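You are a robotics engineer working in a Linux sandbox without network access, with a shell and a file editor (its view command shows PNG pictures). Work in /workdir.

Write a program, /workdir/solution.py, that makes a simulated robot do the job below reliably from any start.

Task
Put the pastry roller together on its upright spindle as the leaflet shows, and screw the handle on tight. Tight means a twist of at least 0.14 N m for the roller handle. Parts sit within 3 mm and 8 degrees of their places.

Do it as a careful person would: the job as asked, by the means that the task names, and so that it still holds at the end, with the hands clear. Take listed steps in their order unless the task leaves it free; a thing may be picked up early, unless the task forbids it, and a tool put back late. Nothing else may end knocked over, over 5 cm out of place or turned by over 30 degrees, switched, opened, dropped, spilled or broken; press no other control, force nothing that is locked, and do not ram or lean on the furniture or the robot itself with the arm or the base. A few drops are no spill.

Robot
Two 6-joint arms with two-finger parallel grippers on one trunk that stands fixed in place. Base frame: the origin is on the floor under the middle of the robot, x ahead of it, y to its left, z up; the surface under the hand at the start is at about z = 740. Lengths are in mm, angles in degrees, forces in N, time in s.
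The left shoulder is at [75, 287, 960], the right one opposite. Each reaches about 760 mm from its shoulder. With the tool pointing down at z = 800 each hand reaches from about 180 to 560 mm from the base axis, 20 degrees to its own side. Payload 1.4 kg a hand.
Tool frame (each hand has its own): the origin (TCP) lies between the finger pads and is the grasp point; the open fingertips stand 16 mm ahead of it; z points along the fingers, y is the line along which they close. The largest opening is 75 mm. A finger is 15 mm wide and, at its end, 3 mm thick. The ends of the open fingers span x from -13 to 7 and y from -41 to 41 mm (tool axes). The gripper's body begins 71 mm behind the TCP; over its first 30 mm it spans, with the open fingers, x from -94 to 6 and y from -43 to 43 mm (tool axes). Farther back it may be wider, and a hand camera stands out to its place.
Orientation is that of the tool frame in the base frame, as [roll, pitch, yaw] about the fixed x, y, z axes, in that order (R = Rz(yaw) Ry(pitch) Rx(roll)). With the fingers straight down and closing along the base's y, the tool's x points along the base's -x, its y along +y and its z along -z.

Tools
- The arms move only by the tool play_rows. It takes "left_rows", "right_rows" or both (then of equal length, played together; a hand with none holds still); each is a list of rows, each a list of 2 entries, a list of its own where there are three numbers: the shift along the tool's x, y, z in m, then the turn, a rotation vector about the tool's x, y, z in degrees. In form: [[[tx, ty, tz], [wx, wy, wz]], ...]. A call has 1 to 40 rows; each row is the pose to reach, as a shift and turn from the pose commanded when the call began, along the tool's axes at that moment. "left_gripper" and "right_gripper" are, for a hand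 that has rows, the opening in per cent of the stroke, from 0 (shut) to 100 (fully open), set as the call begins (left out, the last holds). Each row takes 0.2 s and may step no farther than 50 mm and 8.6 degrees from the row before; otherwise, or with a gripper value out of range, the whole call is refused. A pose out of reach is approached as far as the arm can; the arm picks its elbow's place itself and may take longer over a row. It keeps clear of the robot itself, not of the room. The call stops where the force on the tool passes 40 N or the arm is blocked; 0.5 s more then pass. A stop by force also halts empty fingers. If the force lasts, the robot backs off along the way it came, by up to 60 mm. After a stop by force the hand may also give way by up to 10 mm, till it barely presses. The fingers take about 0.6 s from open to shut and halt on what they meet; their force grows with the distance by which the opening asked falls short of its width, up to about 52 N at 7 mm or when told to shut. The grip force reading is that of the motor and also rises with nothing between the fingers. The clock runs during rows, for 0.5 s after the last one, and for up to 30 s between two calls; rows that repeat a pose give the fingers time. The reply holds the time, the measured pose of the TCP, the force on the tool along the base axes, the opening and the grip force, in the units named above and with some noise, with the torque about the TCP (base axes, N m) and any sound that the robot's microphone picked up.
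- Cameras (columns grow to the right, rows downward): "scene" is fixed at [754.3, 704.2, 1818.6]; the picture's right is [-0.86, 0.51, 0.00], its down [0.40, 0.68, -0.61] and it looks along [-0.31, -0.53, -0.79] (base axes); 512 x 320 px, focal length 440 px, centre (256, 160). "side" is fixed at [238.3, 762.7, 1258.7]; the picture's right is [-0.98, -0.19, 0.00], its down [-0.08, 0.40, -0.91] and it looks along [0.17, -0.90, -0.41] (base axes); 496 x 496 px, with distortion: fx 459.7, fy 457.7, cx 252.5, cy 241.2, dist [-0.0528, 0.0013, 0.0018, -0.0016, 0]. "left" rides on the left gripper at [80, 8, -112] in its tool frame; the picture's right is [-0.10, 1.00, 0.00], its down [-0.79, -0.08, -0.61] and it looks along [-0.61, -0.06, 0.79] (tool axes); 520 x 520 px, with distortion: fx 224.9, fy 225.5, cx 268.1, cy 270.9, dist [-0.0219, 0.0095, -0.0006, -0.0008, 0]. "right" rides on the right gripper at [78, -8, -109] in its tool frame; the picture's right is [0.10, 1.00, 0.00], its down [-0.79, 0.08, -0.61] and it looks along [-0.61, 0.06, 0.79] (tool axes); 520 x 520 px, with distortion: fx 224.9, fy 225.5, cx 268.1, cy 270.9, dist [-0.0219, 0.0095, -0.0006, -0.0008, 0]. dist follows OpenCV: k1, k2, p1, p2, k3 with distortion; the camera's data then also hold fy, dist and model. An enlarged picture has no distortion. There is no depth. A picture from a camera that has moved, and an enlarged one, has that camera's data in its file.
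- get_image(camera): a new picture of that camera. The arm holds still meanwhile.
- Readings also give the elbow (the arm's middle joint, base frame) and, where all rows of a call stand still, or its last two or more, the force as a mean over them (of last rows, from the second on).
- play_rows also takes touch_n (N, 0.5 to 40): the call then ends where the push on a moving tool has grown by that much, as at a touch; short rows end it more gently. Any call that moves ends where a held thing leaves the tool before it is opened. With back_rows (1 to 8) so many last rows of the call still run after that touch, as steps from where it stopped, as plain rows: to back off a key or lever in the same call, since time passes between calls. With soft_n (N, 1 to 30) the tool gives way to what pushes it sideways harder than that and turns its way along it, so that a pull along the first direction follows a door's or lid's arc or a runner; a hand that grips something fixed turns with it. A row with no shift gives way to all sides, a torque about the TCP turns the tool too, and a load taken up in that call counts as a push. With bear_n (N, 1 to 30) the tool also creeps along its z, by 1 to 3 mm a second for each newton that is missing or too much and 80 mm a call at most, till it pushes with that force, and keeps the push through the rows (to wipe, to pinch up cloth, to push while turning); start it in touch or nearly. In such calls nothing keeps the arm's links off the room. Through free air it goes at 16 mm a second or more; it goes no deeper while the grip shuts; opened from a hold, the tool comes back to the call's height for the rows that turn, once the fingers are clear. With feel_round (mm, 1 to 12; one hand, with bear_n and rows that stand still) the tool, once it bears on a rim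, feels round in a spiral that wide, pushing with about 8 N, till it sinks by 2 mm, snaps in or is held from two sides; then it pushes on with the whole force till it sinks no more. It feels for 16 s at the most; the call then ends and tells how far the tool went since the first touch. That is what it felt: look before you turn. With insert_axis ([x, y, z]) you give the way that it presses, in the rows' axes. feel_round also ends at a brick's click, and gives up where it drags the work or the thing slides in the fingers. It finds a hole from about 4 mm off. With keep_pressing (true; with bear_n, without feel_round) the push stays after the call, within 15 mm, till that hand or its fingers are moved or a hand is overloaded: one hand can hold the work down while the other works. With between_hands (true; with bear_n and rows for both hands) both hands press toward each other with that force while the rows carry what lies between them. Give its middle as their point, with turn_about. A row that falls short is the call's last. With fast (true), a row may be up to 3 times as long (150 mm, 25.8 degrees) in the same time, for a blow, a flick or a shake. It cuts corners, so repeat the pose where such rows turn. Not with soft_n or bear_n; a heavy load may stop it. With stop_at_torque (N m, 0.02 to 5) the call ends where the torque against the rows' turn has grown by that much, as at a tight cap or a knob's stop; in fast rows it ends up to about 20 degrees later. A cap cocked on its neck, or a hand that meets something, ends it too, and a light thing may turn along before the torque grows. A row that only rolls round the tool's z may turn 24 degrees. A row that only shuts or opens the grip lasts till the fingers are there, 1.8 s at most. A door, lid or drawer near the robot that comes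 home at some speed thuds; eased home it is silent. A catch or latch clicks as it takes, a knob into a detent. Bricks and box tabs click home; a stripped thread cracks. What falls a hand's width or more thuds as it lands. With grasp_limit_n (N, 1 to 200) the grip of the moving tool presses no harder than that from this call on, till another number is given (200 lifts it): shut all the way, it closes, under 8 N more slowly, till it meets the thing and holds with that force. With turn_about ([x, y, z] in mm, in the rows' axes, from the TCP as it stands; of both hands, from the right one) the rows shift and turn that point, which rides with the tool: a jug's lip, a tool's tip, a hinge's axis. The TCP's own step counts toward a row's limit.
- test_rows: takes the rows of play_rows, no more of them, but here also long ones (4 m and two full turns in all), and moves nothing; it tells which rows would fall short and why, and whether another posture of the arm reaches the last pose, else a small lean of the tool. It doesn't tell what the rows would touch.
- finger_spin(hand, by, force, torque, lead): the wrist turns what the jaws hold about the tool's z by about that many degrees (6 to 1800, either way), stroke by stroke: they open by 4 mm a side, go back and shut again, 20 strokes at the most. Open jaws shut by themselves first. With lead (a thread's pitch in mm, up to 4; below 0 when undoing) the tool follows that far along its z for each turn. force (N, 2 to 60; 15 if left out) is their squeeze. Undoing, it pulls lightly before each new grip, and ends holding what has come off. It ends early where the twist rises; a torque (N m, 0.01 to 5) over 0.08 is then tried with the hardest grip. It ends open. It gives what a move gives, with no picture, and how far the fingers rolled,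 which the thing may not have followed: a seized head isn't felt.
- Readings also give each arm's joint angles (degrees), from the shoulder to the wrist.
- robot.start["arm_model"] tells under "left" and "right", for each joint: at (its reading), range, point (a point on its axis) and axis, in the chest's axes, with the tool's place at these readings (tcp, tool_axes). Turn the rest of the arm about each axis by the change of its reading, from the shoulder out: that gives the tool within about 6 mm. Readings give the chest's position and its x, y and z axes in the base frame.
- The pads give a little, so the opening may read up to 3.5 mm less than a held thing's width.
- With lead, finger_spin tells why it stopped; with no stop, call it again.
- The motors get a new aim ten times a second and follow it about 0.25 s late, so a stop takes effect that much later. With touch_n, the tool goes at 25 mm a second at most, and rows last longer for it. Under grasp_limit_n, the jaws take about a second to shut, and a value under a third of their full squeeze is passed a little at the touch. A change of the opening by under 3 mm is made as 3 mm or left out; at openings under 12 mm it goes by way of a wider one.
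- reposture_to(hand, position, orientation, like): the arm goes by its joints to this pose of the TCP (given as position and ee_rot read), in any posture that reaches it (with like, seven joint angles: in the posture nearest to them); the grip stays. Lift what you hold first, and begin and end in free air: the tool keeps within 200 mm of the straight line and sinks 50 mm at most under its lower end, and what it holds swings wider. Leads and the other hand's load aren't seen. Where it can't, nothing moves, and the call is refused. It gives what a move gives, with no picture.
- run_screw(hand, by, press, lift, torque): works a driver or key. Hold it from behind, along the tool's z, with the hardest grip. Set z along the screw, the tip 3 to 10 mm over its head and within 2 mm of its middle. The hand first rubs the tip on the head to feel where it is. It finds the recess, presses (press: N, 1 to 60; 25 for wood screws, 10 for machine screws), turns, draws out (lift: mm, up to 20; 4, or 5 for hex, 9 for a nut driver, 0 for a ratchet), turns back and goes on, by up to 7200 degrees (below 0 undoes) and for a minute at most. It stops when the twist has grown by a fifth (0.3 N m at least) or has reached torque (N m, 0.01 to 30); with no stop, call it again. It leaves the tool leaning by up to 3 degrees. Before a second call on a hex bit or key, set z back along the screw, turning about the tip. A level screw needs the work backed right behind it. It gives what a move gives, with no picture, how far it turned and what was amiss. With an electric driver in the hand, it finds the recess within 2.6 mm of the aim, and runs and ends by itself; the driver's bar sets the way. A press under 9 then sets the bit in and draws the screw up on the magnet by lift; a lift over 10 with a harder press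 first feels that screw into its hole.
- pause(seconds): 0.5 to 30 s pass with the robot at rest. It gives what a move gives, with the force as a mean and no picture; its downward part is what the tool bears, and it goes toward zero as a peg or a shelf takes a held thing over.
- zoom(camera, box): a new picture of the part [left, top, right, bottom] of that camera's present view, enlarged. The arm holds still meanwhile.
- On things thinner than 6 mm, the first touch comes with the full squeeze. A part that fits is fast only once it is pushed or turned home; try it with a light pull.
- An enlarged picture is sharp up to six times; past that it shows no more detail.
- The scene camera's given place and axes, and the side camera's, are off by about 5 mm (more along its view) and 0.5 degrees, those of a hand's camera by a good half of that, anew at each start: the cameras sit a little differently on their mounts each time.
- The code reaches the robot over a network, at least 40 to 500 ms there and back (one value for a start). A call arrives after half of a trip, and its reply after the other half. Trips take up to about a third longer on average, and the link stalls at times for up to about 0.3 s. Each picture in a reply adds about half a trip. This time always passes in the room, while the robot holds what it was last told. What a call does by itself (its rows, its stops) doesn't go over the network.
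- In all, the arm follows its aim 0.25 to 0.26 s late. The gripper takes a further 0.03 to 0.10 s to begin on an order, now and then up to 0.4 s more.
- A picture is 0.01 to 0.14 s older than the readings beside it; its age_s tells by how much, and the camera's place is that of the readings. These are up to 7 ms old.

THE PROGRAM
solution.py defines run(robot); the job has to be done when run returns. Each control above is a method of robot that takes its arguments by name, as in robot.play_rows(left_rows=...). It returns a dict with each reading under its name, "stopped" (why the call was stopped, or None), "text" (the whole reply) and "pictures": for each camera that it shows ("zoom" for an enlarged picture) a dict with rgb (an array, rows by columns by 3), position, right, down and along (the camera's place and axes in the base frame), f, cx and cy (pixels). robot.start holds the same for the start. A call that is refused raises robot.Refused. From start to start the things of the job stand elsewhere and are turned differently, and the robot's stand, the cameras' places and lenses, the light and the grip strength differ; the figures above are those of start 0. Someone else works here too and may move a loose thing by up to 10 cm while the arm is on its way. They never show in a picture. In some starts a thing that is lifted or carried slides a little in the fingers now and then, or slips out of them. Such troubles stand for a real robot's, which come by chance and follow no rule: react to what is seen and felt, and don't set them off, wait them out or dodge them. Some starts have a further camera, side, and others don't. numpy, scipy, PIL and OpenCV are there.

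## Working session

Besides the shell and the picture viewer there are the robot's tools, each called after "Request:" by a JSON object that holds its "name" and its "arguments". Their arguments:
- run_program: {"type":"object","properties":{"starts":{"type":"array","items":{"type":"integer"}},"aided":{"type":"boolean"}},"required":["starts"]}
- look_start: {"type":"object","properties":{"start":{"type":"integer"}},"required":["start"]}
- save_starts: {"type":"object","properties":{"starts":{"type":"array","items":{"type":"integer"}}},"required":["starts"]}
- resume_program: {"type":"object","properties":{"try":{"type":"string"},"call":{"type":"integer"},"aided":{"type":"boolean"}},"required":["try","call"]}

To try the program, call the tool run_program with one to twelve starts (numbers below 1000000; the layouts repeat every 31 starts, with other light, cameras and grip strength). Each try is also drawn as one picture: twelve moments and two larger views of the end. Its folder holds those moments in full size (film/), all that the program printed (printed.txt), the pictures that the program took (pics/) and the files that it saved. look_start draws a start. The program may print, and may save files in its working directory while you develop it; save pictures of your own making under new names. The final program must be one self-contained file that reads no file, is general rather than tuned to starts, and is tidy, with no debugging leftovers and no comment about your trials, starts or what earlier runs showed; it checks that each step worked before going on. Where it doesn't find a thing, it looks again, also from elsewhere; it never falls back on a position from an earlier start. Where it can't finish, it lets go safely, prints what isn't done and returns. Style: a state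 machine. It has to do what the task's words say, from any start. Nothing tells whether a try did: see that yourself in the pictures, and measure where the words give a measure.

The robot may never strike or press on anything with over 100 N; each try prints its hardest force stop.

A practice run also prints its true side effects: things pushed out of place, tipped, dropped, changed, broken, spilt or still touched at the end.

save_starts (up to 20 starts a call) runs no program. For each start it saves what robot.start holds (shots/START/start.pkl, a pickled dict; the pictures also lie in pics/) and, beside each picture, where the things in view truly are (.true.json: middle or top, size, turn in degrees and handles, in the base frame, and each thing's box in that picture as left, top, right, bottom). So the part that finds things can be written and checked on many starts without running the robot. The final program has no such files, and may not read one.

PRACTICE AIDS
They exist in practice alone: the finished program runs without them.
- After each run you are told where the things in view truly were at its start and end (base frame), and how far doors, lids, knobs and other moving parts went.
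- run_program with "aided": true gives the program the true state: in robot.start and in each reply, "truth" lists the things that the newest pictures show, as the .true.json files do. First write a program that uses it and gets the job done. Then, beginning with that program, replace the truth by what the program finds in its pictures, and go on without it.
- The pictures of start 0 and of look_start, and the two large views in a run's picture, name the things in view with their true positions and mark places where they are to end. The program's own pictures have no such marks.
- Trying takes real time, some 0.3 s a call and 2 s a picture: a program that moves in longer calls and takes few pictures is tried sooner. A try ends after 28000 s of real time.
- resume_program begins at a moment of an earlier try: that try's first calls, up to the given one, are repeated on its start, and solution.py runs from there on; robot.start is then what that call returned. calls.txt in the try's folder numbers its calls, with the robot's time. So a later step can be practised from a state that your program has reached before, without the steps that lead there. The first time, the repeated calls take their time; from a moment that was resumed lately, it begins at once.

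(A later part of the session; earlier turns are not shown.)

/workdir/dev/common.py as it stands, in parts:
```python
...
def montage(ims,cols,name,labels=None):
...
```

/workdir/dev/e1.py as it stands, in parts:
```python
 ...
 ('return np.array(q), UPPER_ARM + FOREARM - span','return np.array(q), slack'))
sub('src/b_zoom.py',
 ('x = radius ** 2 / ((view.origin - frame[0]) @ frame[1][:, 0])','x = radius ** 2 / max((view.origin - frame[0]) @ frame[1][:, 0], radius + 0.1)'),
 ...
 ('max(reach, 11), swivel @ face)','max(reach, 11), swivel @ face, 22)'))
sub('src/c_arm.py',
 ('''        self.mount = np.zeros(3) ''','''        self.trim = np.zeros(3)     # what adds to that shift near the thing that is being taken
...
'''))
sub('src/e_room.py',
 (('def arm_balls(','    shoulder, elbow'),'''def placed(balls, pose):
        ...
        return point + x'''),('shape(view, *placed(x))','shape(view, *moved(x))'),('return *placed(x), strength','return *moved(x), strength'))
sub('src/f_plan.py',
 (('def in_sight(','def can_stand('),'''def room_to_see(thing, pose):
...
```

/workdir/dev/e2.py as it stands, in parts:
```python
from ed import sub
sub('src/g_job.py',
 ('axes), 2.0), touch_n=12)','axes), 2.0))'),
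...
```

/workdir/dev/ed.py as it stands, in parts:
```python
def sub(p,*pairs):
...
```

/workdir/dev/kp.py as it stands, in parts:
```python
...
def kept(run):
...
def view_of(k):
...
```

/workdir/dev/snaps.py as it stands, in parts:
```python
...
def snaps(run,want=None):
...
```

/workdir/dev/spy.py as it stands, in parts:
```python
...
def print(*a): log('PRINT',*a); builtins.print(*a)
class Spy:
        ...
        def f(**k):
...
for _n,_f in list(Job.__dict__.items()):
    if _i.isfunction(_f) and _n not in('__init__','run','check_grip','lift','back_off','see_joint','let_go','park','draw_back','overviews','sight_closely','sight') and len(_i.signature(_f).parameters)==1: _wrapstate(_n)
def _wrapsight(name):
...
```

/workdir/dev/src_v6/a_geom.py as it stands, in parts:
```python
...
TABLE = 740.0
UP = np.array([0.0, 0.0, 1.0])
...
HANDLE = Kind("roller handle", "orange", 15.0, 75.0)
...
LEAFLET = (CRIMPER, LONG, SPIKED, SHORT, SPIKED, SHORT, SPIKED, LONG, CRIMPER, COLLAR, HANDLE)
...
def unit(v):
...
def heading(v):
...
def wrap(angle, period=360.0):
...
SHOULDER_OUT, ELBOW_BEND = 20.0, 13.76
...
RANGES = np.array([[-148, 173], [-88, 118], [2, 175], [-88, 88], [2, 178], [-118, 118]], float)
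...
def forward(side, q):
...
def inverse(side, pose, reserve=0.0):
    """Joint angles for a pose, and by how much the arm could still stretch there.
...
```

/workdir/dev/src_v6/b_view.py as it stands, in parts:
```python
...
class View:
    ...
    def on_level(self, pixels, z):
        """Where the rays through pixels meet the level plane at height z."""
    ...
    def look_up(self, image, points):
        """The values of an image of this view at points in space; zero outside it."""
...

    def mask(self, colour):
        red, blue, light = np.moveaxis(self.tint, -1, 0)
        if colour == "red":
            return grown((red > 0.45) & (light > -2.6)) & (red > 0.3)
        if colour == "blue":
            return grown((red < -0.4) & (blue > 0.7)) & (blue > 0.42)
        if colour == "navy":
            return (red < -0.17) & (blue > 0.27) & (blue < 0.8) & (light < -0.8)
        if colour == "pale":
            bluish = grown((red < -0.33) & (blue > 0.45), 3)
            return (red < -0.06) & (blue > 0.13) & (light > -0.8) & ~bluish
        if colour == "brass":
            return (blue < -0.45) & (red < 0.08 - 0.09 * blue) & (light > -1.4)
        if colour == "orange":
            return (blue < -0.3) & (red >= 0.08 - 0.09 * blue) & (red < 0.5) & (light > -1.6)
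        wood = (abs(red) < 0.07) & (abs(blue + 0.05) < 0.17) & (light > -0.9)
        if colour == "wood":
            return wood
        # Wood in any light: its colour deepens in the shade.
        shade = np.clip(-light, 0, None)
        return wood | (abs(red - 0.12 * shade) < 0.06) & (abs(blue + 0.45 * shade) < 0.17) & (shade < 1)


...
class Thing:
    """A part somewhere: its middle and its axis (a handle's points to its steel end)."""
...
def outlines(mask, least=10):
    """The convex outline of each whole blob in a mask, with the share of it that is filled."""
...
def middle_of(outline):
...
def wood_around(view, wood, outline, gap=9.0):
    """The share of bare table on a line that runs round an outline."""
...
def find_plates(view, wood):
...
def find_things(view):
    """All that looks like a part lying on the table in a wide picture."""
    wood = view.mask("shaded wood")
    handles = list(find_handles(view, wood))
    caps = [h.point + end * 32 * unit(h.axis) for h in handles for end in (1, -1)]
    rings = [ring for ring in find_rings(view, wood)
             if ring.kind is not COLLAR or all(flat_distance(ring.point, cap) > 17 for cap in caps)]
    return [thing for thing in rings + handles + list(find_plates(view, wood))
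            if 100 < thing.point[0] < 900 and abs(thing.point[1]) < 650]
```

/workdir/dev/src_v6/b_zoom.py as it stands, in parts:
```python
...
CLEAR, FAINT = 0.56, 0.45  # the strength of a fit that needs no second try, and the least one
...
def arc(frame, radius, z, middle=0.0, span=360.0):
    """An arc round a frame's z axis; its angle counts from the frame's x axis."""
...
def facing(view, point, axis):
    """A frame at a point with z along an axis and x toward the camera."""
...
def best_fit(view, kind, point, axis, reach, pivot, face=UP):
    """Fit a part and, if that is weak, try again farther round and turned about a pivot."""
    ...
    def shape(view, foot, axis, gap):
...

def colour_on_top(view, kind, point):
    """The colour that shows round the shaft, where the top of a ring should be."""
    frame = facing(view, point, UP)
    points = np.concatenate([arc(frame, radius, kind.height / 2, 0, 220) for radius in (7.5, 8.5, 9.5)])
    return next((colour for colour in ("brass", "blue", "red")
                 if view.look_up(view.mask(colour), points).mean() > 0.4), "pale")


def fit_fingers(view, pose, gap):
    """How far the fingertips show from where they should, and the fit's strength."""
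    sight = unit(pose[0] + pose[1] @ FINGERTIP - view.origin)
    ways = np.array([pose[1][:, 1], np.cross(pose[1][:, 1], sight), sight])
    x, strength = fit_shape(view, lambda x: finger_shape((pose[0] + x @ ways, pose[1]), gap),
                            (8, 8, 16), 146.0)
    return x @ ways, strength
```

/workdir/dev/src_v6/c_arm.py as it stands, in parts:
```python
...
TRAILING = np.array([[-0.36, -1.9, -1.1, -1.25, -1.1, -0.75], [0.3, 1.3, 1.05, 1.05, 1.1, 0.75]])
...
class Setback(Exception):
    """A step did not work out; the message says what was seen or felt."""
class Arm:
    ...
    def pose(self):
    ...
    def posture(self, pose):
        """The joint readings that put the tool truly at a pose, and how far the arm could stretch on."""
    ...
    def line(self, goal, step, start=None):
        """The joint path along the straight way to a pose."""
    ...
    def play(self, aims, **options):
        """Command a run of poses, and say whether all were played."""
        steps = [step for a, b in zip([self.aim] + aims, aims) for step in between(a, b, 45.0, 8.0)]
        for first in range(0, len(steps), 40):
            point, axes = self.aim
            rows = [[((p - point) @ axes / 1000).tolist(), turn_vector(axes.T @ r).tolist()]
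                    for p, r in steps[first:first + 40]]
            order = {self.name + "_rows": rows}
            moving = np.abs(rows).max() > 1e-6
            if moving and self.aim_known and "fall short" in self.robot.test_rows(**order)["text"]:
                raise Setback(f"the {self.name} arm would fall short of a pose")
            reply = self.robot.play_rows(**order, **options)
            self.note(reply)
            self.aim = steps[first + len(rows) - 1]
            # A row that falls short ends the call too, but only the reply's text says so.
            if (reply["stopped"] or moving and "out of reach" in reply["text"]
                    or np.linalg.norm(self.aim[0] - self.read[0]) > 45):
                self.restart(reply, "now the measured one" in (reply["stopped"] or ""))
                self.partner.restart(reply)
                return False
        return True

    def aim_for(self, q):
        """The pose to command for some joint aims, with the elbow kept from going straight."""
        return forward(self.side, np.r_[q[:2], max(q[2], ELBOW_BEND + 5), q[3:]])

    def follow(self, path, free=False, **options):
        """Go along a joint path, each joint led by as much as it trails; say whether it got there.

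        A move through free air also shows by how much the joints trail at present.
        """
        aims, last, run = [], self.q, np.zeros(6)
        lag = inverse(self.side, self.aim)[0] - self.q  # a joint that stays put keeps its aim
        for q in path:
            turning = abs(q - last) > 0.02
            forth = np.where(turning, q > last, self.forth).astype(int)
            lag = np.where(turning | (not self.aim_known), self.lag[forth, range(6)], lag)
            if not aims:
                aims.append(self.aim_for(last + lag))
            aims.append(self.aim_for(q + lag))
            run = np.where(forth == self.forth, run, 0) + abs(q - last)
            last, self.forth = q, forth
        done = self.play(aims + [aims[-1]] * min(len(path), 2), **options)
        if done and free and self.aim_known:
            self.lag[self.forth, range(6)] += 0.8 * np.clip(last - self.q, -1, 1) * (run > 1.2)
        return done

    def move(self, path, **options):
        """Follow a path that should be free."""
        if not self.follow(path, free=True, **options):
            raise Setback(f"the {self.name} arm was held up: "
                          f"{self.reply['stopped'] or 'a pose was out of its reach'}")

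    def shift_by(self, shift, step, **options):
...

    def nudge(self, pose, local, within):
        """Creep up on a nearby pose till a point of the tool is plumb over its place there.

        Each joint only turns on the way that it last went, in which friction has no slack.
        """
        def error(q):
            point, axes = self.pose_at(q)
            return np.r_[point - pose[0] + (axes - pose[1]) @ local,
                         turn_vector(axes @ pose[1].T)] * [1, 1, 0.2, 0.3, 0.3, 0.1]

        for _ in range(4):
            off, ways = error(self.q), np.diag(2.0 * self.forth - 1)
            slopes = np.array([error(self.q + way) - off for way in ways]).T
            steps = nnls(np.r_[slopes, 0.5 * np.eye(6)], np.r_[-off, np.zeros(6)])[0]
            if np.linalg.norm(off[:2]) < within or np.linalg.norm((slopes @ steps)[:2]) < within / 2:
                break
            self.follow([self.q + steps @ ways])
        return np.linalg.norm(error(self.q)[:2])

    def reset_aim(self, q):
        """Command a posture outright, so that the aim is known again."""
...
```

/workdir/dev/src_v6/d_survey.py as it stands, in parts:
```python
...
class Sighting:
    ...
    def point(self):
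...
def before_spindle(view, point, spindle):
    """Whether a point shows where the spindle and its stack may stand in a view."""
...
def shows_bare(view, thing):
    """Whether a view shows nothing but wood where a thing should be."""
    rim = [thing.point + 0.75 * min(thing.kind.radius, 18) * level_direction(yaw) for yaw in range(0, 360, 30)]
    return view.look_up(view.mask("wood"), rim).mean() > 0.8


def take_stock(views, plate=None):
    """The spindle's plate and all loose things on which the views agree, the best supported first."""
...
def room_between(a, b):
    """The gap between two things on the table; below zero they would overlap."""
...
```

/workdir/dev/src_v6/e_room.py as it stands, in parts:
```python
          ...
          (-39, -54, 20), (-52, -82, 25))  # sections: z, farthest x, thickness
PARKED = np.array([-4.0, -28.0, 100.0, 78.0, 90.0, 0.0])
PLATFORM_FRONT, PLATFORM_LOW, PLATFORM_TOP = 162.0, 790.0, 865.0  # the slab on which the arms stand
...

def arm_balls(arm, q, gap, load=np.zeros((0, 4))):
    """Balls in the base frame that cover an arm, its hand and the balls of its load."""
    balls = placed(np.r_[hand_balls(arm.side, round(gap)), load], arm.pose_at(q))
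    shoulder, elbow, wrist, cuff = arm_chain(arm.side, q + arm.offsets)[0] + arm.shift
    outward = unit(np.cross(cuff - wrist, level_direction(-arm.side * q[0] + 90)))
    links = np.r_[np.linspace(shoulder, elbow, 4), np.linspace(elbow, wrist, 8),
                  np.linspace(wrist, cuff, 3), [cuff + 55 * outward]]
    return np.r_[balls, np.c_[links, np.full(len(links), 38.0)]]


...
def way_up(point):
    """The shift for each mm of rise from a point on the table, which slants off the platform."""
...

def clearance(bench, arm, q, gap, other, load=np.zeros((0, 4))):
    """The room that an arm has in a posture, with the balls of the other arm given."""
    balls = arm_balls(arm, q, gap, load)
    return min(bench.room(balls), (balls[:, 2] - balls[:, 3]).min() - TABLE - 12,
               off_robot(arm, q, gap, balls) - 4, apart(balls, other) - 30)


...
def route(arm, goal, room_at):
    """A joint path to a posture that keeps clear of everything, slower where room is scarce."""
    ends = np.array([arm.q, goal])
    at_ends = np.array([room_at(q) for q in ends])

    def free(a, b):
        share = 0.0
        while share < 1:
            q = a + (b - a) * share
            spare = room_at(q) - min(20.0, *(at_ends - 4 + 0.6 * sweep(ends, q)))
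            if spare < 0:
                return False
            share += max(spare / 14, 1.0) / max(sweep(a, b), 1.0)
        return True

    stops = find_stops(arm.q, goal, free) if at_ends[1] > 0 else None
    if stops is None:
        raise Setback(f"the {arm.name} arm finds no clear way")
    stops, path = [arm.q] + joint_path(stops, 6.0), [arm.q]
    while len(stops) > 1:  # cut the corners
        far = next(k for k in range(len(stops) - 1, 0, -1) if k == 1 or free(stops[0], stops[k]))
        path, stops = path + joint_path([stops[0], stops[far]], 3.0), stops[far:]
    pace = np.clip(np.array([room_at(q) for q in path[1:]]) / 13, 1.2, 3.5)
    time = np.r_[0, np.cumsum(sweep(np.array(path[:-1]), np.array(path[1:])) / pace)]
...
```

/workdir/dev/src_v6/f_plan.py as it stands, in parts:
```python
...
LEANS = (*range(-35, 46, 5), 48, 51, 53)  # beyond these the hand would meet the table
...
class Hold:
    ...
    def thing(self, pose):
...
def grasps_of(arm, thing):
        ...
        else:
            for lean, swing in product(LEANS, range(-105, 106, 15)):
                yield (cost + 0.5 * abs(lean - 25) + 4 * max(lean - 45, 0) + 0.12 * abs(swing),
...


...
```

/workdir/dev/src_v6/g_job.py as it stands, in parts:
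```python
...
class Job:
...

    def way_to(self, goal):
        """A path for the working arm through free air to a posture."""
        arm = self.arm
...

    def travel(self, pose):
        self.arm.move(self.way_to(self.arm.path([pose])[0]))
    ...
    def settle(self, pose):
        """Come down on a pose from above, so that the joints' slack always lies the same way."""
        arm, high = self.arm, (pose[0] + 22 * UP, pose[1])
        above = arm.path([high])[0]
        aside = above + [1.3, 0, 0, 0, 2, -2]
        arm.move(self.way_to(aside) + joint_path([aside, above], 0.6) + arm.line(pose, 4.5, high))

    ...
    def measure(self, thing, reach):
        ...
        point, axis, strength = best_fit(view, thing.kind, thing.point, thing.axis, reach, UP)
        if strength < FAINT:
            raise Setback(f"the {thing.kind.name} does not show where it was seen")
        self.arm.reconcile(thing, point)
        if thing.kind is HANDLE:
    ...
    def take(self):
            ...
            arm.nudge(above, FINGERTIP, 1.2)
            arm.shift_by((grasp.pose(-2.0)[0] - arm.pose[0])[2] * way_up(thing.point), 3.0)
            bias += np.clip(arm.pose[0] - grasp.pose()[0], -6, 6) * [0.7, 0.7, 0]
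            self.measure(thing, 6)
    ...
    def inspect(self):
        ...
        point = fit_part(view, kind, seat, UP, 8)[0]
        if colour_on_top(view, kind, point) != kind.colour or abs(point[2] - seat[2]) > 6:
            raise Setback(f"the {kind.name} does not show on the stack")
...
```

View /workdir/dev/m1.png

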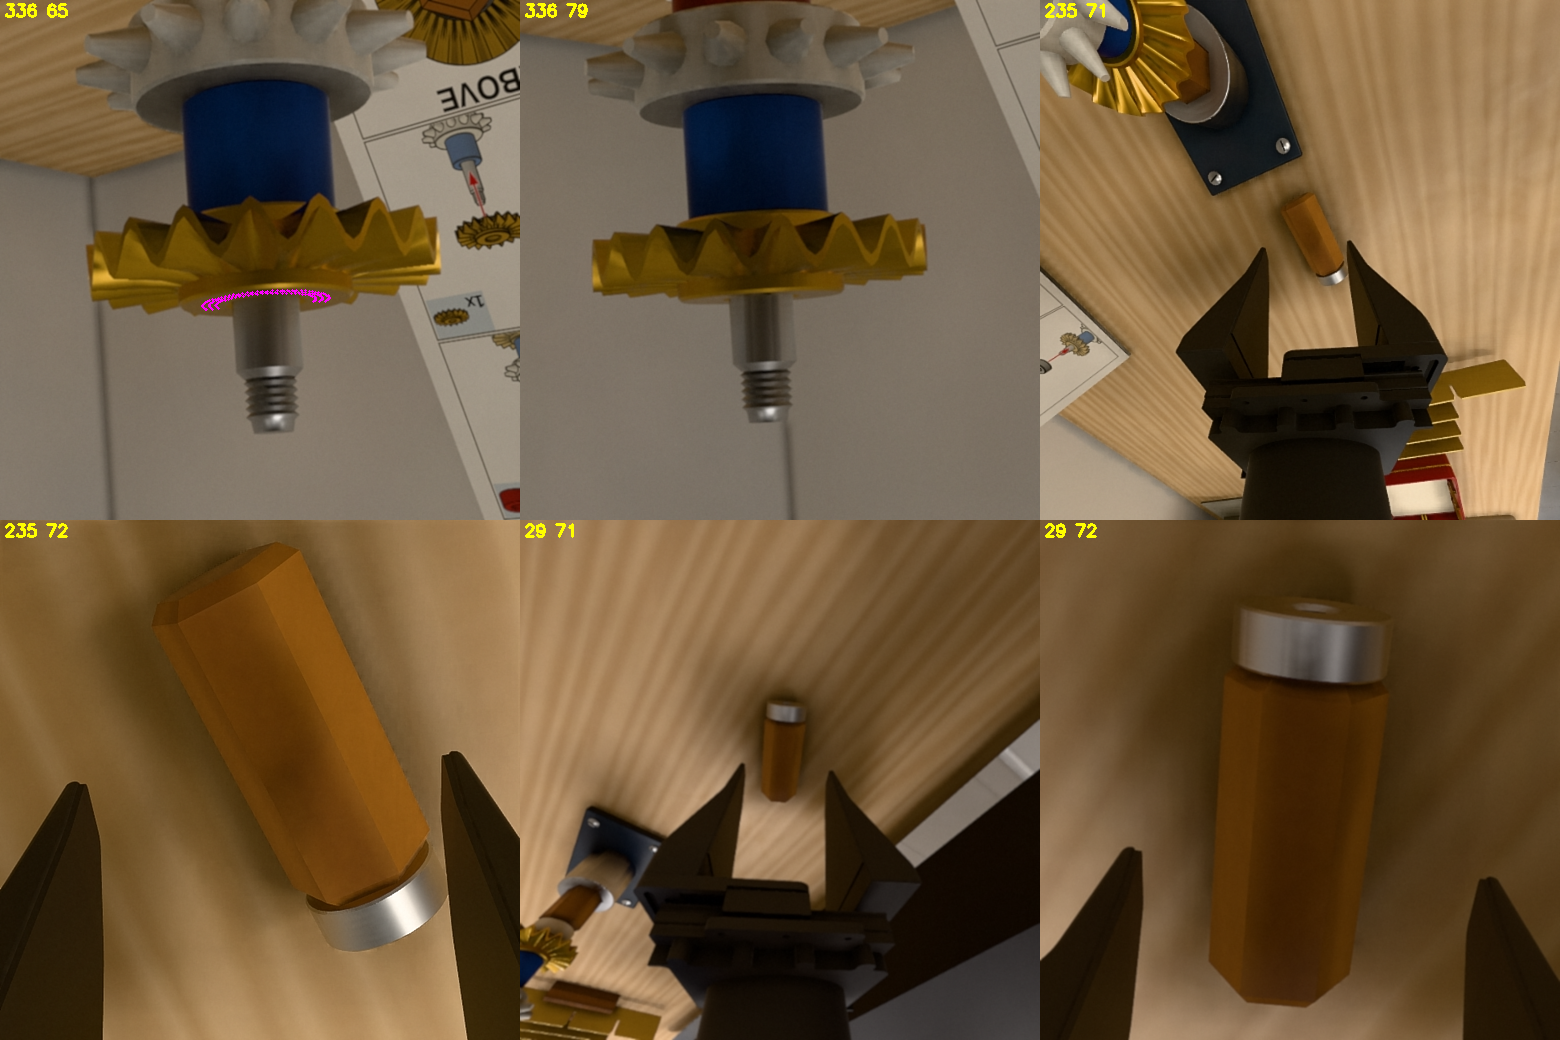

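```bash
cd /workdir/dev && cat > t70.py <<'E'
from kp import *
import sys
kinds={k.name:k for k in LEAFLET}
np.set_printoptions(precision=2)
def shares(v,kind,point):
    frame=facing(v,point,UP); top=kind.height/2
    a=np.concatenate([arc(frame,r,top,0,220) for r in(7.5,8.5,9.5)])
    b=np.concatenate([arc(frame,kind.hub,top-d,0,120) for d in(1.5,3,4.5)])
    return np.array([[v.look_up(v.mask(c),p).mean() for c in('brass','blue','red')] for p in(a,b)])
out={}
null=[]
for run in sorted(glob.glob('../runs/030_*')):
    K=kept(run.split('/')[-1])
    for i,k in enumerate(K):
        if k['tag']=='inspect' and k.get('fits'):
            kind=kinds[k['kind']]; out.setdefault(kind.name,[]).append(shares(view_of(k),kind,k['fits'][0][2][0]))
    for i,k in [(i,k) for i,k in enumerate(K) if k['tag'] in('approach','take') and k.get('fits') and k['fits'][0][1][0]!='roller handle'][::9]:
        v=view_of(k); p=k['fits'][0][2][0].copy(); p[2]=754
        null.append(best_fit(v,HANDLE,p,unit(np.cross(k['pose'][1][:,1],UP)),11,UP)[2])
for n,s in out.items():
    s=np.array(s); print(n,len(s),'min',s.min(0).ravel(),'max',s.max(0).ravel())
print(np.sort(null))
E
time python3 t70.py
cat > t71.py <<'E'
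from kp import *
K=kept('030_start235'); k=K[71]; v=view_of(k); wood=v.mask('shaded wood')
print([(t['centre'],t['yaw']) for t in k['truth'] if t['name']=='roller handle'])
for corners, filled in outlines(v.mask("orange"), 40):
    outline=v.on_level(corners,TABLE+14); print(middle_of(outline),filled,np.ptp(outline,axis=0).max(),wood_around(v,wood,outline))
for i,k in enumerate(K[:20]):
    v=view_of(k)
    if v.rgb.shape[0]>300 and v.focal[0]<500: print(i,[(t.point,round(heading(t.axis)),round(np.linalg.norm(t.axis),2)) for t in find_things(v) if t.kind is HANDLE],[(t['centre'],t['yaw']) for t in k['truth'] if t['name']=='roller handle'])
E
python3 t71.py
```

```text
crimping wheel 24 min [0.04 0.   0.   0.6  0.   0.  ] max [1. 0. 0. 1. 0. 0.]
long spacer 23 min [0.   0.45 0.   0.   1.   0.  ] max [0. 1. 0. 0. 1. 0.]
spiked wheel 35 min [0. 0. 0. 0. 0. 0.] max [0. 0. 0. 0. 0. 0.]
short spacer 23 min [0.   0.   0.78 0.   0.   1.  ] max [0. 0. 1. 0. 0. 1.]
end collar 9 min [0. 0. 0. 0. 0. 0.] max [0.   0.   0.   0.41 0.   0.  ]
[0.16 0.2  0.23 0.26 0.27 0.27 0.29 0.31 0.32 0.32 0.33 0.33 0.33 0.33 0.34 0.35 0.36 0.36 0.36 0.37 0.37 0.37 0.38 0.39 0.41 0.41 0.43 0.43 0.45 0.45 0.45 0.46 0.47 0.49 0.49 0.56 0.59]
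[([509.0, 158.0, 754.0], -89.0)]
[498.8 591.3 754. ] 0.32727272727272727 61.94548875294544 0.16666666666666666
[491.4 190.1 754. ] 0.5436241610738255 33.86027267425118 0.36666666666666664
[554.2 149.3 754. ] 0.17886178861788618 14.316122665017247 0.8333333333333334
[509.  152.5 754. ] 0.9601139601139601 72.45618149657506 0.8666666666666667
[531.8  25.4 754. ] 0.805424156417534 31.192572680195553 0.0
[555.1  -0.1 754. ] 0.2550043516100957 28.181178040348072 0.03333333333333333
0 [(array([504.2, 144.2, 754. ]), 90, np.float64(0.37))] [([509.0, 158.0, 754.0], -89.0)]
2 [(array([514.5, 159.8, 754. ]), 90, np.float64(0.67))] [([509.0, 158.0, 754.0], -89.0)]
4 [(array([511.5, 156. , 754. ]), 90, np.float64(0.63))] [([509.0, 158.0, 754.0], -89.0)]
5 [(array([514.3, 150.8, 754. ]), 90, np.float64(0.75))] [([509.0, 158.0, 754.0], -89.0)]
6 [] [([509.0, 158.0, 754.0], -89.0)]
7 [(array([612.9, -11.6, 754. ]), -30, np.float64(0.12)), (array([515.4, 161.6, 754. ]), 95, np.float64(0.53))] [([509.0, 158.0, 754.0], -89.0)]
8 [(array([482.1, 130.4, 754. ]), 90, np.float64(0.47))] [([509.0, 158.0, 754.0], -89.0)]
10 [] [([509.0, 158.0, 754.0], -89.0)]
11 [(array([496.1, 136.6, 754. ]), 90, np.float64(0.47))] [([509.0, 158.0, 754.0], -89.0)]
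12 [(array([494.8, 137.1, 754. ]), 95, np.float64(0.09))] [([509.0, 158.0, 754.0], -89.0)]
13 [] [([509.0, 158.0, 754.0], -89.0)]
14 [(array([510.9, 150.9, 754. ]), 100, np.float64(0.37))] [([509.0, 158.0, 754.0], -89.0)]
real	1m3.270s
user	1m56.915s
sys	0m0.997s
```

```bash
cd /workdir/dev && cat > t71.py <<'E'
from kp import *
ims=[]
for run in sorted(glob.glob('../runs/029_*')+glob.glob('../runs/030_*')):
    try: K=kept(run.split('/')[-1])
    except Exception: continue
    for i,k in enumerate(K[:-1]):
        if k['tag']=='approach' and not k.get('fits') and K[i+1].get('fits') and K[i+1]['fits'][0][1][0]=='roller handle':
            v=view_of(k); T=[t for t in k['truth'] if t['name']=='roller handle'][0]
            F=K[i+1]['fits']
            print(run[8:],i,[(round(wrap(heading(t.axis)-T['yaw']-180)),round(np.linalg.norm(t.axis),2)) for t in find_things(v) if t.kind is HANDLE],'start',round(wrap(heading(F[0][1][2])-T['yaw']-180)),[round(float(f[2][2]),2) for f in F])
            if 'start235' in run and i==71:
                im=k['rgb'].copy(); im[v.mask('orange')]=(255,0,255); ims+=[k['rgb'][150:330,200:380],im[150:330,200:380]]
montage([cv2.resize(x,(400,400)) for x in ims],2,'m1.png',['']*len(ims))
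E
python3 t71.py
```

```text
030_start17 77 [(2, np.float64(0.49))] start 2 [0.61]
030_start235 71 [(-1, np.float64(0.71))] start -21 [0.27, 0.27, 0.32, 0.25, 0.36, 0.18, 0.45, 0.17]
030_start235 85 [(-1, np.float64(0.74))] start -1 [0.6]
030_start235 88 [(0, np.float64(0.81))] start 0 [0.68]
030_start29 71 [(142, np.float64(0.01)), (-3, np.float64(0.17))] start -3 [0.45, 0.41, 0.39, 0.31, 0.31, 0.24, 0.23, 0.24]
030_start311 71 [(1, np.float64(0.75))] start 1 [0.62]
030_start316 92 [(1, np.float64(0.6))] start 1 [0.67]
030_start316 110 [(1, np.float64(0.71))] start 1 [0.62]
030_start316 113 [(56, np.float64(0.1)), (1, np.float64(0.81))] start 1 [0.69]
030_start318 72 [(2, np.float64(0.67))] start 2 [0.67]
030_start319 71 [(4, np.float64(0.61))] start 4 [0.46, 0.46, 0.3, 0.4, 0.25, 0.26, 0.24, 0.23]
030_start322 69 [(2, np.float64(0.91))] start 2 [0.53, 0.53, 0.33, 0.41, 0.32, 0.29, 0.32, 0.29]
030_start331 51 [(7, np.float64(0.36))] start 7 [0.39, 0.37, 0.25, 0.71]
030_start336 86 [(2, np.float64(0.64))] start 2 [0.7]
030_start338 68 [(0, np.float64(0.75))] start 0 [0.64]
```

View /workdir/dev/m1.png

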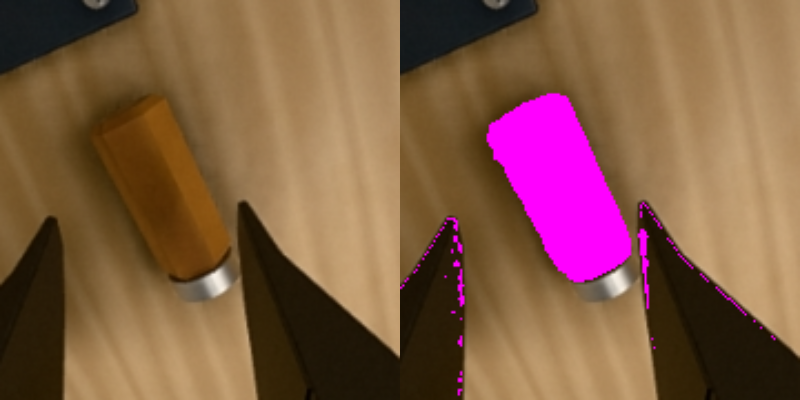

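```bash
cd /workdir/dev && cat > t72.py <<'E'
from kp import *
from snaps import snaps
K=kept('030_start235'); v=view_of(K[71])
for n,name,j in snaps('030_start235',lambda n,s:s=='approach'):
    print(n,[(t.point,round(heading(t.axis))) for t in j.bench.things if t.kind is HANDLE])
    if n==443:
        P=j.bench.plate; print(P.point,heading(P.axis),[(t['centre'],t['yaw']) for t in K[71]['truth'] if 'spindle' in t['name'] or 'plate' in t['name'] or 'stand' in t['name']])
        for t in find_things(v): print(t.kind.name,t.point,before_spindle(v,t.point,P.point),shows_bare(v,t),room_between(Thing(t.kind,t.point,unit(t.axis)),P))
        print([t.kind.name for t in take_stock([v],P)[1]])
E
python3 t72.py
```

```text
44 [(array([505.7, 155.8, 754. ]), 91)]
82 [(array([505.7, 155.8, 754. ]), 91)]
132 [(array([505.7, 155.8, 754. ]), 91)]
177 [(array([505., 156., 754.]), 105)]
207 [(array([505., 156., 754.]), 105)]
256 [(array([505., 156., 754.]), 105)]
294 [(array([505., 156., 754.]), 105)]
330 [(array([505., 156., 754.]), 105)]
377 [(array([505., 156., 754.]), 105)]
381 [(array([505., 156., 754.]), 105)]
413 [(array([505., 156., 754.]), 105)]
443 [(array([518.7, 157. , 754. ]), 70)]
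[522.8  35.  744. ] 85.6428874506117 [([526.0, 33.0, 853.0], -94.0), ([514.0, 420.0, 750.0], -94.0)]
crimping wheel [521.8 140.  746. ] False False 18.639779587055443
roller handle [509.  157.5 754. ] False False 23.121098542120578
['crimping wheel']
486 [(array([504.6, 154. , 754. ]), 90)]
514 [(array([439.1, 202.2, 753. ]), -135)]
```

```bash
cd /workdir/dev && cat > e3.py <<'E'
from ed import sub
sub('src/b_view.py',
("return [thing for thing in rings + handles + list(find_plates(view, wood))","return [thing for thing in handles + rings + list(find_plates(view, wood))"))
sub('src/b_zoom.py',
(("def colour_on_top(","def fit_fingers("),
'''def ring_shows(view, kind, point):
    """Whether an upright ring's top or wall shows its colour; a pale ring's top must show none."""
    frame, z = facing(view, point, UP), kind.height / 2
    top = np.concatenate([arc(frame, radius, z, 0, 220) for radius in (7.5, 8.5, 9.5)])
    wall = np.concatenate([arc(frame, kind.hub, z - down, 0, 120) for down in (1.5, 3, 4.5)])
    if kind.colour == "pale":
        return all(view.share(colour, top) < 0.4 for colour in ("brass", "blue", "red"))
    return max(view.share(kind.colour, top), view.share(kind.colour, wall)) > 0.4


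def handle_shows(view, point, axis):
    """Whether a lying handle's colour shows all along its top face."""
    return view.share("orange", point + 13 * UP + np.outer(np.linspace(-32, 22, 12), axis)) > 0.8


'''))
sub('src/b_view.py',
('''    def mask(self, colour):
''','''    def share(self, colour, points):
        return self.look_up(self.mask(colour), points).mean()

    def mask(self, colour):
'''))
sub('src/d_survey.py',
('''    return view.look_up(view.mask("wood"), rim).mean() > 0.8''','''    return view.share("wood", rim) > 0.8'''))
sub('src/c_arm.py',
('''            if moving and self.aim_known and "fall short" in self.robot.test_rows(**order)["text"]:
''','''            if moving and self.aim_known and "fall short" in self.robot.test_rows(**order)["text"]:
                self.aim_known = False
'''),
('''reply["stopped"] or moving and "out of reach" in reply["text"]''','''reply["stopped"] or "out of reach" in reply["text"]'''),
('''        """The pose to command for some joint aims, with the elbow kept from going straight."""
        return forward(self.side, np.r_[q[:2], max(q[2], ELBOW_BEND + 5), q[3:]])
''','''        """The pose to command for joint aims, within their ranges and short of a straight elbow."""
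        q = np.clip(q, *(RANGES + [0.5, -0.5]).T)
        return forward(self.side, np.r_[q[:2], max(q[2], ELBOW_BEND + 5), q[3:]])

    @property
    def trail(self):
        return inverse(self.side, self.aim)[0] - self.q
'''),
('''        lag = inverse(self.side, self.aim)[0] - self.q  # a joint that stays put keeps its aim
''','''        lag = self.trail  # a joint that stays put keeps its aim
'''),
('''            self.lag[self.forth, range(6)] += 0.8 * np.clip(last - self.q, -1, 1) * (run > 1.2)
        return done
''','''            self.lag[self.forth, range(6)] += 0.8 * np.clip(last - self.q, -1, 1) * (run > 1.2)
        return done

    def check_aim(self):
        """In free air, give the aim up as unknown if it seems to lie farther off than friction allows."""
        if np.abs(self.trail - np.clip(self.trail, *TRAILING)).max() > 2.8:
            self.lag, self.aim_known = TRAILING.copy(), False
            self.aim = self.aim_for(self.q + TRAILING[self.forth, range(6)])
'''),
('''    def nudge(self, pose, local, within):
''','''    def sink_to(self, z, way):
        """Go down along a line to a height, and aim on by as much as the joints stay behind."""
        path = self.line((self.pose[0] + (z - self.pose[0][2]) * way, self.pose[1]), 3.0)
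        going = self.follow(path)
        for _ in range(2):
            if going and self.pose[0][2] > z + 4:
                further = np.clip(path[-1] - self.q, -0.8, 0.8)
                going = self.play([self.aim_for(self.q + self.trail + share * further)
                                   for share in (0.4, 0.7, 1, 1)])

    def nudge(self, pose, local, within):
'''))
sub('src/e_room.py',
("if at_ends[1] > 0 else None","if at_ends[1] > -3 else None"))
sub('src/f_plan.py',
("product(LEANS, range(-105, 106, 15))","product(LEANS, np.arange(-105, 106, 7.5))"))
sub('src/g_job.py',
(('''    def way_to(self, goal):''','''    def travel(self'''),
'''    def room_gauge(self):
        """A function that tells how much room the working arm has in a posture."""
        arm, partner = self.arm, self.arm.partner
        return partial(clearance, self.bench, arm, gap=arm.gap,
                       other=arm_balls(partner, partner.q, partner.gap),
                       load=self.hold.balls if self.hold else NO_BALLS)

    def way_to(self, goal):
        """A path for the working arm through free air to a posture."""
        arm, room_at = self.arm, self.room_gauge()
        if room_at(arm.q) > 25 and inverse(arm.side, arm.read)[1] > 30:
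            arm.check_aim()
            if not arm.aim_known:
                arm.reset_aim(arm.q)
        return route(arm, goal, room_at)

'''),
('''        arm, high = self.arm, (pose[0] + 22 * UP, pose[1])
        above = arm.path([high])[0]
        aside = above + [1.3, 0, 0, 0, 2, -2]
''','''        arm, high, room_at = self.arm, (pose[0] + 22 * UP, pose[1]), self.room_gauge()
        above = arm.path([high])[0]
        aside = max(above + np.outer([1, -1, 0], [1.3, 0, 0, 0, 2, -2]), key=lambda q: min(room_at(q), 6))
'''),
('''        if strength < FAINT:
            raise Setback(f"the {thing.kind.name} does not show where it was seen")
''','''        if strength + 0.1 * (thing.kind is HANDLE and handle_shows(view, point, axis)) < FAINT:
            raise Setback(f"the {thing.kind.name} does not show where it was seen")
'''),
('''            arm.shift_by((grasp.pose(-2.0)[0] - arm.pose[0])[2] * way_up(thing.point), 3.0)
''','''            arm.sink_to(grasp.pose(-2.0)[0][2], way_up(thing.point))
'''),
('''        if colour_on_top(view, kind, point) != kind.colour or abs(point[2] - seat[2]) > 6:''',
'''        if not ring_shows(view, kind, point) or abs(point[2] - seat[2]) > 6:'''))
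sub('src/e_room.py',
("def arm_balls(arm, q, gap, load=np.zeros((0, 4))):","def arm_balls(arm, q, gap, load=NO_BALLS):"),
("def clearance(bench, arm, q, gap, other, load=np.zeros((0, 4))):","def clearance(bench, arm, q, gap, other, load=NO_BALLS):"),
("PARKED = np","NO_BALLS = np.zeros((0, 4))\nPARKED = np"))
sub('spy.py',("'overviews',","'overviews','room_gauge',"))
E
python3 e3.py && ./build.sh spy.py && python3 -c "import sol" && cat t14.py | head -60
```

```text
from common import *
from sol import *
import types,time
np.set_printoptions(precision=0,suppress=True,linewidth=200)
KN={k.name:k for k in (CRIMPER,SPIKED,LONG,SHORT,COLLAR,HANDLE)}
class R:
    Refused=KeyError
import sys
for s in (map(int,sys.argv[1:]) if len(sys.argv)>1 else range(31)):
    T=truth(s); sp=[t for t in T if 'spindle' in t['name']]
    if not sp:
        P=[t for c in('scene','side') for t in find_things(View(load(s)['pictures'][c])) if t.kind is PLATE]
        if not P: continue
        sp=[dict(centre=P[0].point,yaw=wrap(heading(P[0].axis)+90,180)-90)]
    rob=R(); rob.start=load(s); j=Job(rob); b=j.bench
    b.plate=Thing(PLATE,np.r_[sp[0]['centre'][:2],744.],level_direction(sp[0]['yaw']))
    b.things=[Thing(KN[t['name']],np.array(t['centre'],float),level_direction(t['yaw']+180) if 'handle' in t['name'] else UP) for t in T if t['name'] in KN]
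    L=(b.grid-b.plate.point)@turn([0,0,sp[0]['yaw']+90]); b.bare=(L[...,0]>-240)&((L[...,0]<225)|(abs(L[...,1])>260))&(L[...,1]>-520)&~((L[...,1]>325)&(L[...,0]<100)&(L[...,0]>-180))
    b.chart([]); out=[]; t0=time.time(); rows=0
    for a in j.arms:
        a.q=PARKED.copy(); a.aim_known=True
        def mv(path,a=a,**k):
            global rows,tl; rows+=len(path); a.q=path[-1]
        a.move=mv
    _t=j.travel; tl=[]
    def trv(g):
        t=time.time(); _t(g); tl.append(time.time()-t)
    j.travel=trv
    try:
      for kind in LEAFLET:
        th=[t for t in b.things if t.kind is kind]
        if not th: out.append('?'); b.stack.append(kind); continue
        for k in range(4):
            g=plan_grasp(b,j.arms,th,[])
            if g is None:
                g=plan_grasp(b,j.arms,in_the_way(b,j.arms,th,[]),[])
                if g: g.yaw=None; out.append('nb')
            if g is None: out.append('NONE'+str(th[0].point)); break
            j.use(g.arm); a=g.arm; a.gap=g.gap; j.travel(g.pose(HOVER)); room=room_for(b,g); j.hold=h=Hold.of(g.thing,g.pose()); b.things.remove(g.thing); a.gap=2*kind.radius
            out.append(f"{a.name[0]}{np.degrees(np.arctan2(-g.axes[2,0],-g.axes[2,2])):.0f}"+('' if room>8 else f'({room:.0f})')+('*' if g.yaw is None else ''))
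            if g.yaw is not None:
                j.travel(h.standing(b.on_spindle(TIP+32),g.yaw)); j.hold=None; a.gap=g.gap
                p=h.standing(b.on_spindle(max(b.top+4,TIP-76)),g.yaw); a.q=a.joints_for((p[0]-58*level_direction(g.yaw)+8*UP,p[1])); break
            p=plan_spot(b,a,h); j.travel((p[0]+HOVER*UP,p[1])); j.hold=None; b.things.insert(0,h.thing(p)); th=[t for t in b.things if t.kind is kind]; out.append(str(b.things[0].point[:2]))
        b.stack.append(kind)
    except Setback as e: out.append(str(e))
    print(s,*out,'rows',rows,f'{time.time()-t0:.0f}s route max {max(tl):.1f} med {np.median(tl):.2f}')
```

```bash
cd /workdir/dev && (time python3 t14.py $(seq 0 15) > o1.txt 2>&1 & time python3 t14.py $(seq 16 30) > o2.txt 2>&1; wait) 2>&1 | grep real; cat o1.txt o2.txt | cut -c1-200
```

```text
real	0m0.850s
real	0m0.905s
Traceback (most recent call last):
  File "/workdir/dev/t14.py", line 39, in <module>
    j.use(g.arm); a=g.arm; a.gap=g.gap; j.travel(g.pose(HOVER)); room=room_for(b,g); j.hold=h=Hold.of(g.thing,g.pose()); b.things.remove(g.thing); a.gap=2*kind.radius
                                        ~~~~~~~~^^^^^^^^^^^^^^^
  File "/workdir/dev/t14.py", line 27, in trv
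    t=time.time(); _t(g); tl.append(time.time()-t)
                   ~~^^^
  File "/workdir/dev/sol.py", line 1460, in travel
    self.arm.move(self.way_to(self.arm.path([pose])[0]))
                  ~~~~~~~~~~~^^^^^^^^^^^^^^^^^^^^^^^^^^
  File "/workdir/dev/sol.py", line 1456, in way_to
    arm.reset_aim(arm.q)
    ~~~~~~~~~~~~~^^^^^^^
  File "/workdir/dev/sol.py", line 789, in reset_aim
    self.robot.reposture_to(
    ^^^^^^^^^^^^^^^^^^^^^^^
AttributeError: 'R' object has no attribute 'reposture_to'
Traceback (most recent call last):
  File "/workdir/dev/t14.py", line 39, in <module>
    j.use(g.arm); a=g.arm; a.gap=g.gap; j.travel(g.pose(HOVER)); room=room_for(b,g); j.hold=h=Hold.of(g.thing,g.pose()); b.things.remove(g.thing); a.gap=2*kind.radius
    ~~~~~^^^^^^^
  File "/workdir/dev/sol.py", line 1468, in use
    self.park()
    ~~~~~~~~~^^
  File "/workdir/dev/sol.py", line 1464, in park
    self.arm.move(self.way_to(PARKED))
                  ~~~~~~~~~~~^^^^^^^^
  File "/workdir/dev/sol.py", line 1456, in way_to
    arm.reset_aim(arm.q)
    ~~~~~~~~~~~~~^^^^^^^
  File "/workdir/dev/sol.py", line 789, in reset_aim
    self.robot.reposture_to(
    ^^^^^^^^^^^^^^^^^^^^^^^
AttributeError: 'R' object has no attribute 'reposture_to'
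```

```bash
cd /workdir/dev && sed -i 's/a.q=PARKED.copy(); a.aim_known=True/a.q=PARKED.copy(); a.aim_known=True; a.check_aim=lambda:None/; s/j.travel(g.pose(HOVER)); room=/j.travel(g.pose(HOVER)); qh=a.q; j.settle(g.pose(30.0)); a.q=qh; room=/' t14.py; (time python3 t14.py $(seq 0 15) > o1.txt 2>&1 & time python3 t14.py $(seq 16 30) > o2.txt 2>&1; wait) 2>&1 | grep real; cat o1.txt o2.txt | cut -c1-200
```

```text
real	1m21.790s
real	2m3.897s
0 l30 r25 r25 r25 r25 r35 l30 r25 r25 r25 r-15 rows 626 4s route max 0.3 med 0.10
1 l35 r30 l35 r30 r30 r30 r30 l35 r30 r30 l5(8) rows 657 5s route max 0.2 med 0.07
2 r25 r25 r25 r25 r25 r15 r25 l35 r25 r25 r-10 rows 577 4s route max 0.3 med 0.08
3 r35 r35 r35 r40 l45 r35 l45 r35 r35 r35 r-5 rows 591 6s route max 0.2 med 0.08
4 l40 l40 l40 r45 l40 r45(3) l40 r45 l40 l40 r-10 rows 675 7s route max 0.3 med 0.07
5 l35 l35 l35 r40 l35 r40 l35 r48(8) l35 l35 r-5 rows 678 6s route max 0.2 med 0.08
6 r25 r25 r25 r25 r25 l40 r30 r30 r25 l40 r35* [ 440. -240.] r-10 rows 691 4s route max 0.2 med 0.07
7 l25 r40 l25 l25 l25 r40 l25 r40 l25 l25 r-10 rows 651 4s route max 0.3 med 0.07
8 r30 r30 r30 r30 r30 r40 r30(3) r30 r30 r30 r-10 rows 579 6s route max 0.3 med 0.10
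9 l40 l40 r45 r45 r45 l51 l40 l40 l40 r45 r0 rows 598 7s route max 0.2 med 0.08
10 r25 r25 r25 r25 l35 l35 l35 r25 r25 r25 r5 rows 589 5s route max 0.3 med 0.08
11 r30 r30 l35 r30 r30 l35 l35 l35 r35 r30 r5* [ 440. -220.] r-10 rows 645 5s route max 0.3 med 0.07
12 l25 l25 l25 l25 l25 r35 l25 r35 l45 l25 l-10 rows 634 4s route max 0.2 med 0.08
13 r25 r25 r25 r25 r25 r25 r25 l45 r25 r25 r-10 rows 597 5s route max 0.7 med 0.08
14 r30 r30 r30 r30 r30 r35 r30 r30 r35 l53* [400.  80.] r30 r5 rows 649 4s route max 0.2 med 0.08
15 l25 r30 r30 r30 l25 l25 r30 l25 l25 r30 r-10 rows 634 4s route max 0.3 med 0.11
16 r25 r25 r25 r25 r25 r25 r25 r25 r25 r25 r0* [ 440. -260.] r-5 rows 624 4s route max 0.2 med 0.09
17 l25 r15 r25 r25 l25 l35(5) l25 l-25* [340. 100.] l25 r25 r25 r-10 rows 724 13s route max 0.5 med 0.11
18 l40 r45 l40 r45 r45 r45 l45 r45 l40 l45 l-10* [440. 200.] l-10 rows 741 7s route max 0.2 med 0.09
19 r25 r25 r25 r25 r25 r25 r-20* [ 420. -280.] r25 r25 l40 r25 l5(6) rows 647 9s route max 0.3 med 0.10
20 l40 l45 l40 r51 l40 r51 l40 l45 l40 l40 l48* [420. 180.] l-10 rows 655 13s route max 0.2 med 0.09
21 r35 r35 r35 r35 r35 r40 r35 l53 r35 r35(7) r25* [380. -80.] r-10 rows 647 7s route max 0.2 med 0.09
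22 l25 r35 l25 l25 l25 l25 l25 r35 l25 r35 r-5 rows 640 4s route max 0.2 med 0.09
23 r30 r30 l25 r30 l25 l25 l25 l25 l25 l25 r-10 rows 583 4s route max 0.3 med 0.08
24 l25 r40 l25 l35 l25 l30 r40 r40 l25 l25 r5 rows 673 6s route max 0.2 med 0.12
25 l25 r25 l25 r25 r25 r25 r45 l25 l25 l35 l-5(8) rows 634 6s route max 0.4 med 0.09
26 l25 r25 l25 r25 l25 r25 l25 l25 l51(5) l25 r-10 rows 632 7s route max 0.2 med 0.08
27 l40 l40 l40 r40 l40 r40 l40 l40 r40 l40 r-10 rows 623 6s route max 0.2 med 0.06
28 r35 r35 r35 r35 r40 r35(7) r45 r35 r40 r35 r5 rows 548 6s route max 0.2 med 0.09
29 l51(5) r25 l25 r25 l25 l25 r25 r25 l-30* [420. 160.] l25 nb r-10* [ 440. -220.] r-35(6)* [ 320. -180.] r25 r-10 rows 810 26s route max 0.3 med 0.09
30 r25 r25 r25 r25 r25 r25 l40 r25 r30 r25 r-5 rows 592 4s route max 0.2 med 0.09
```

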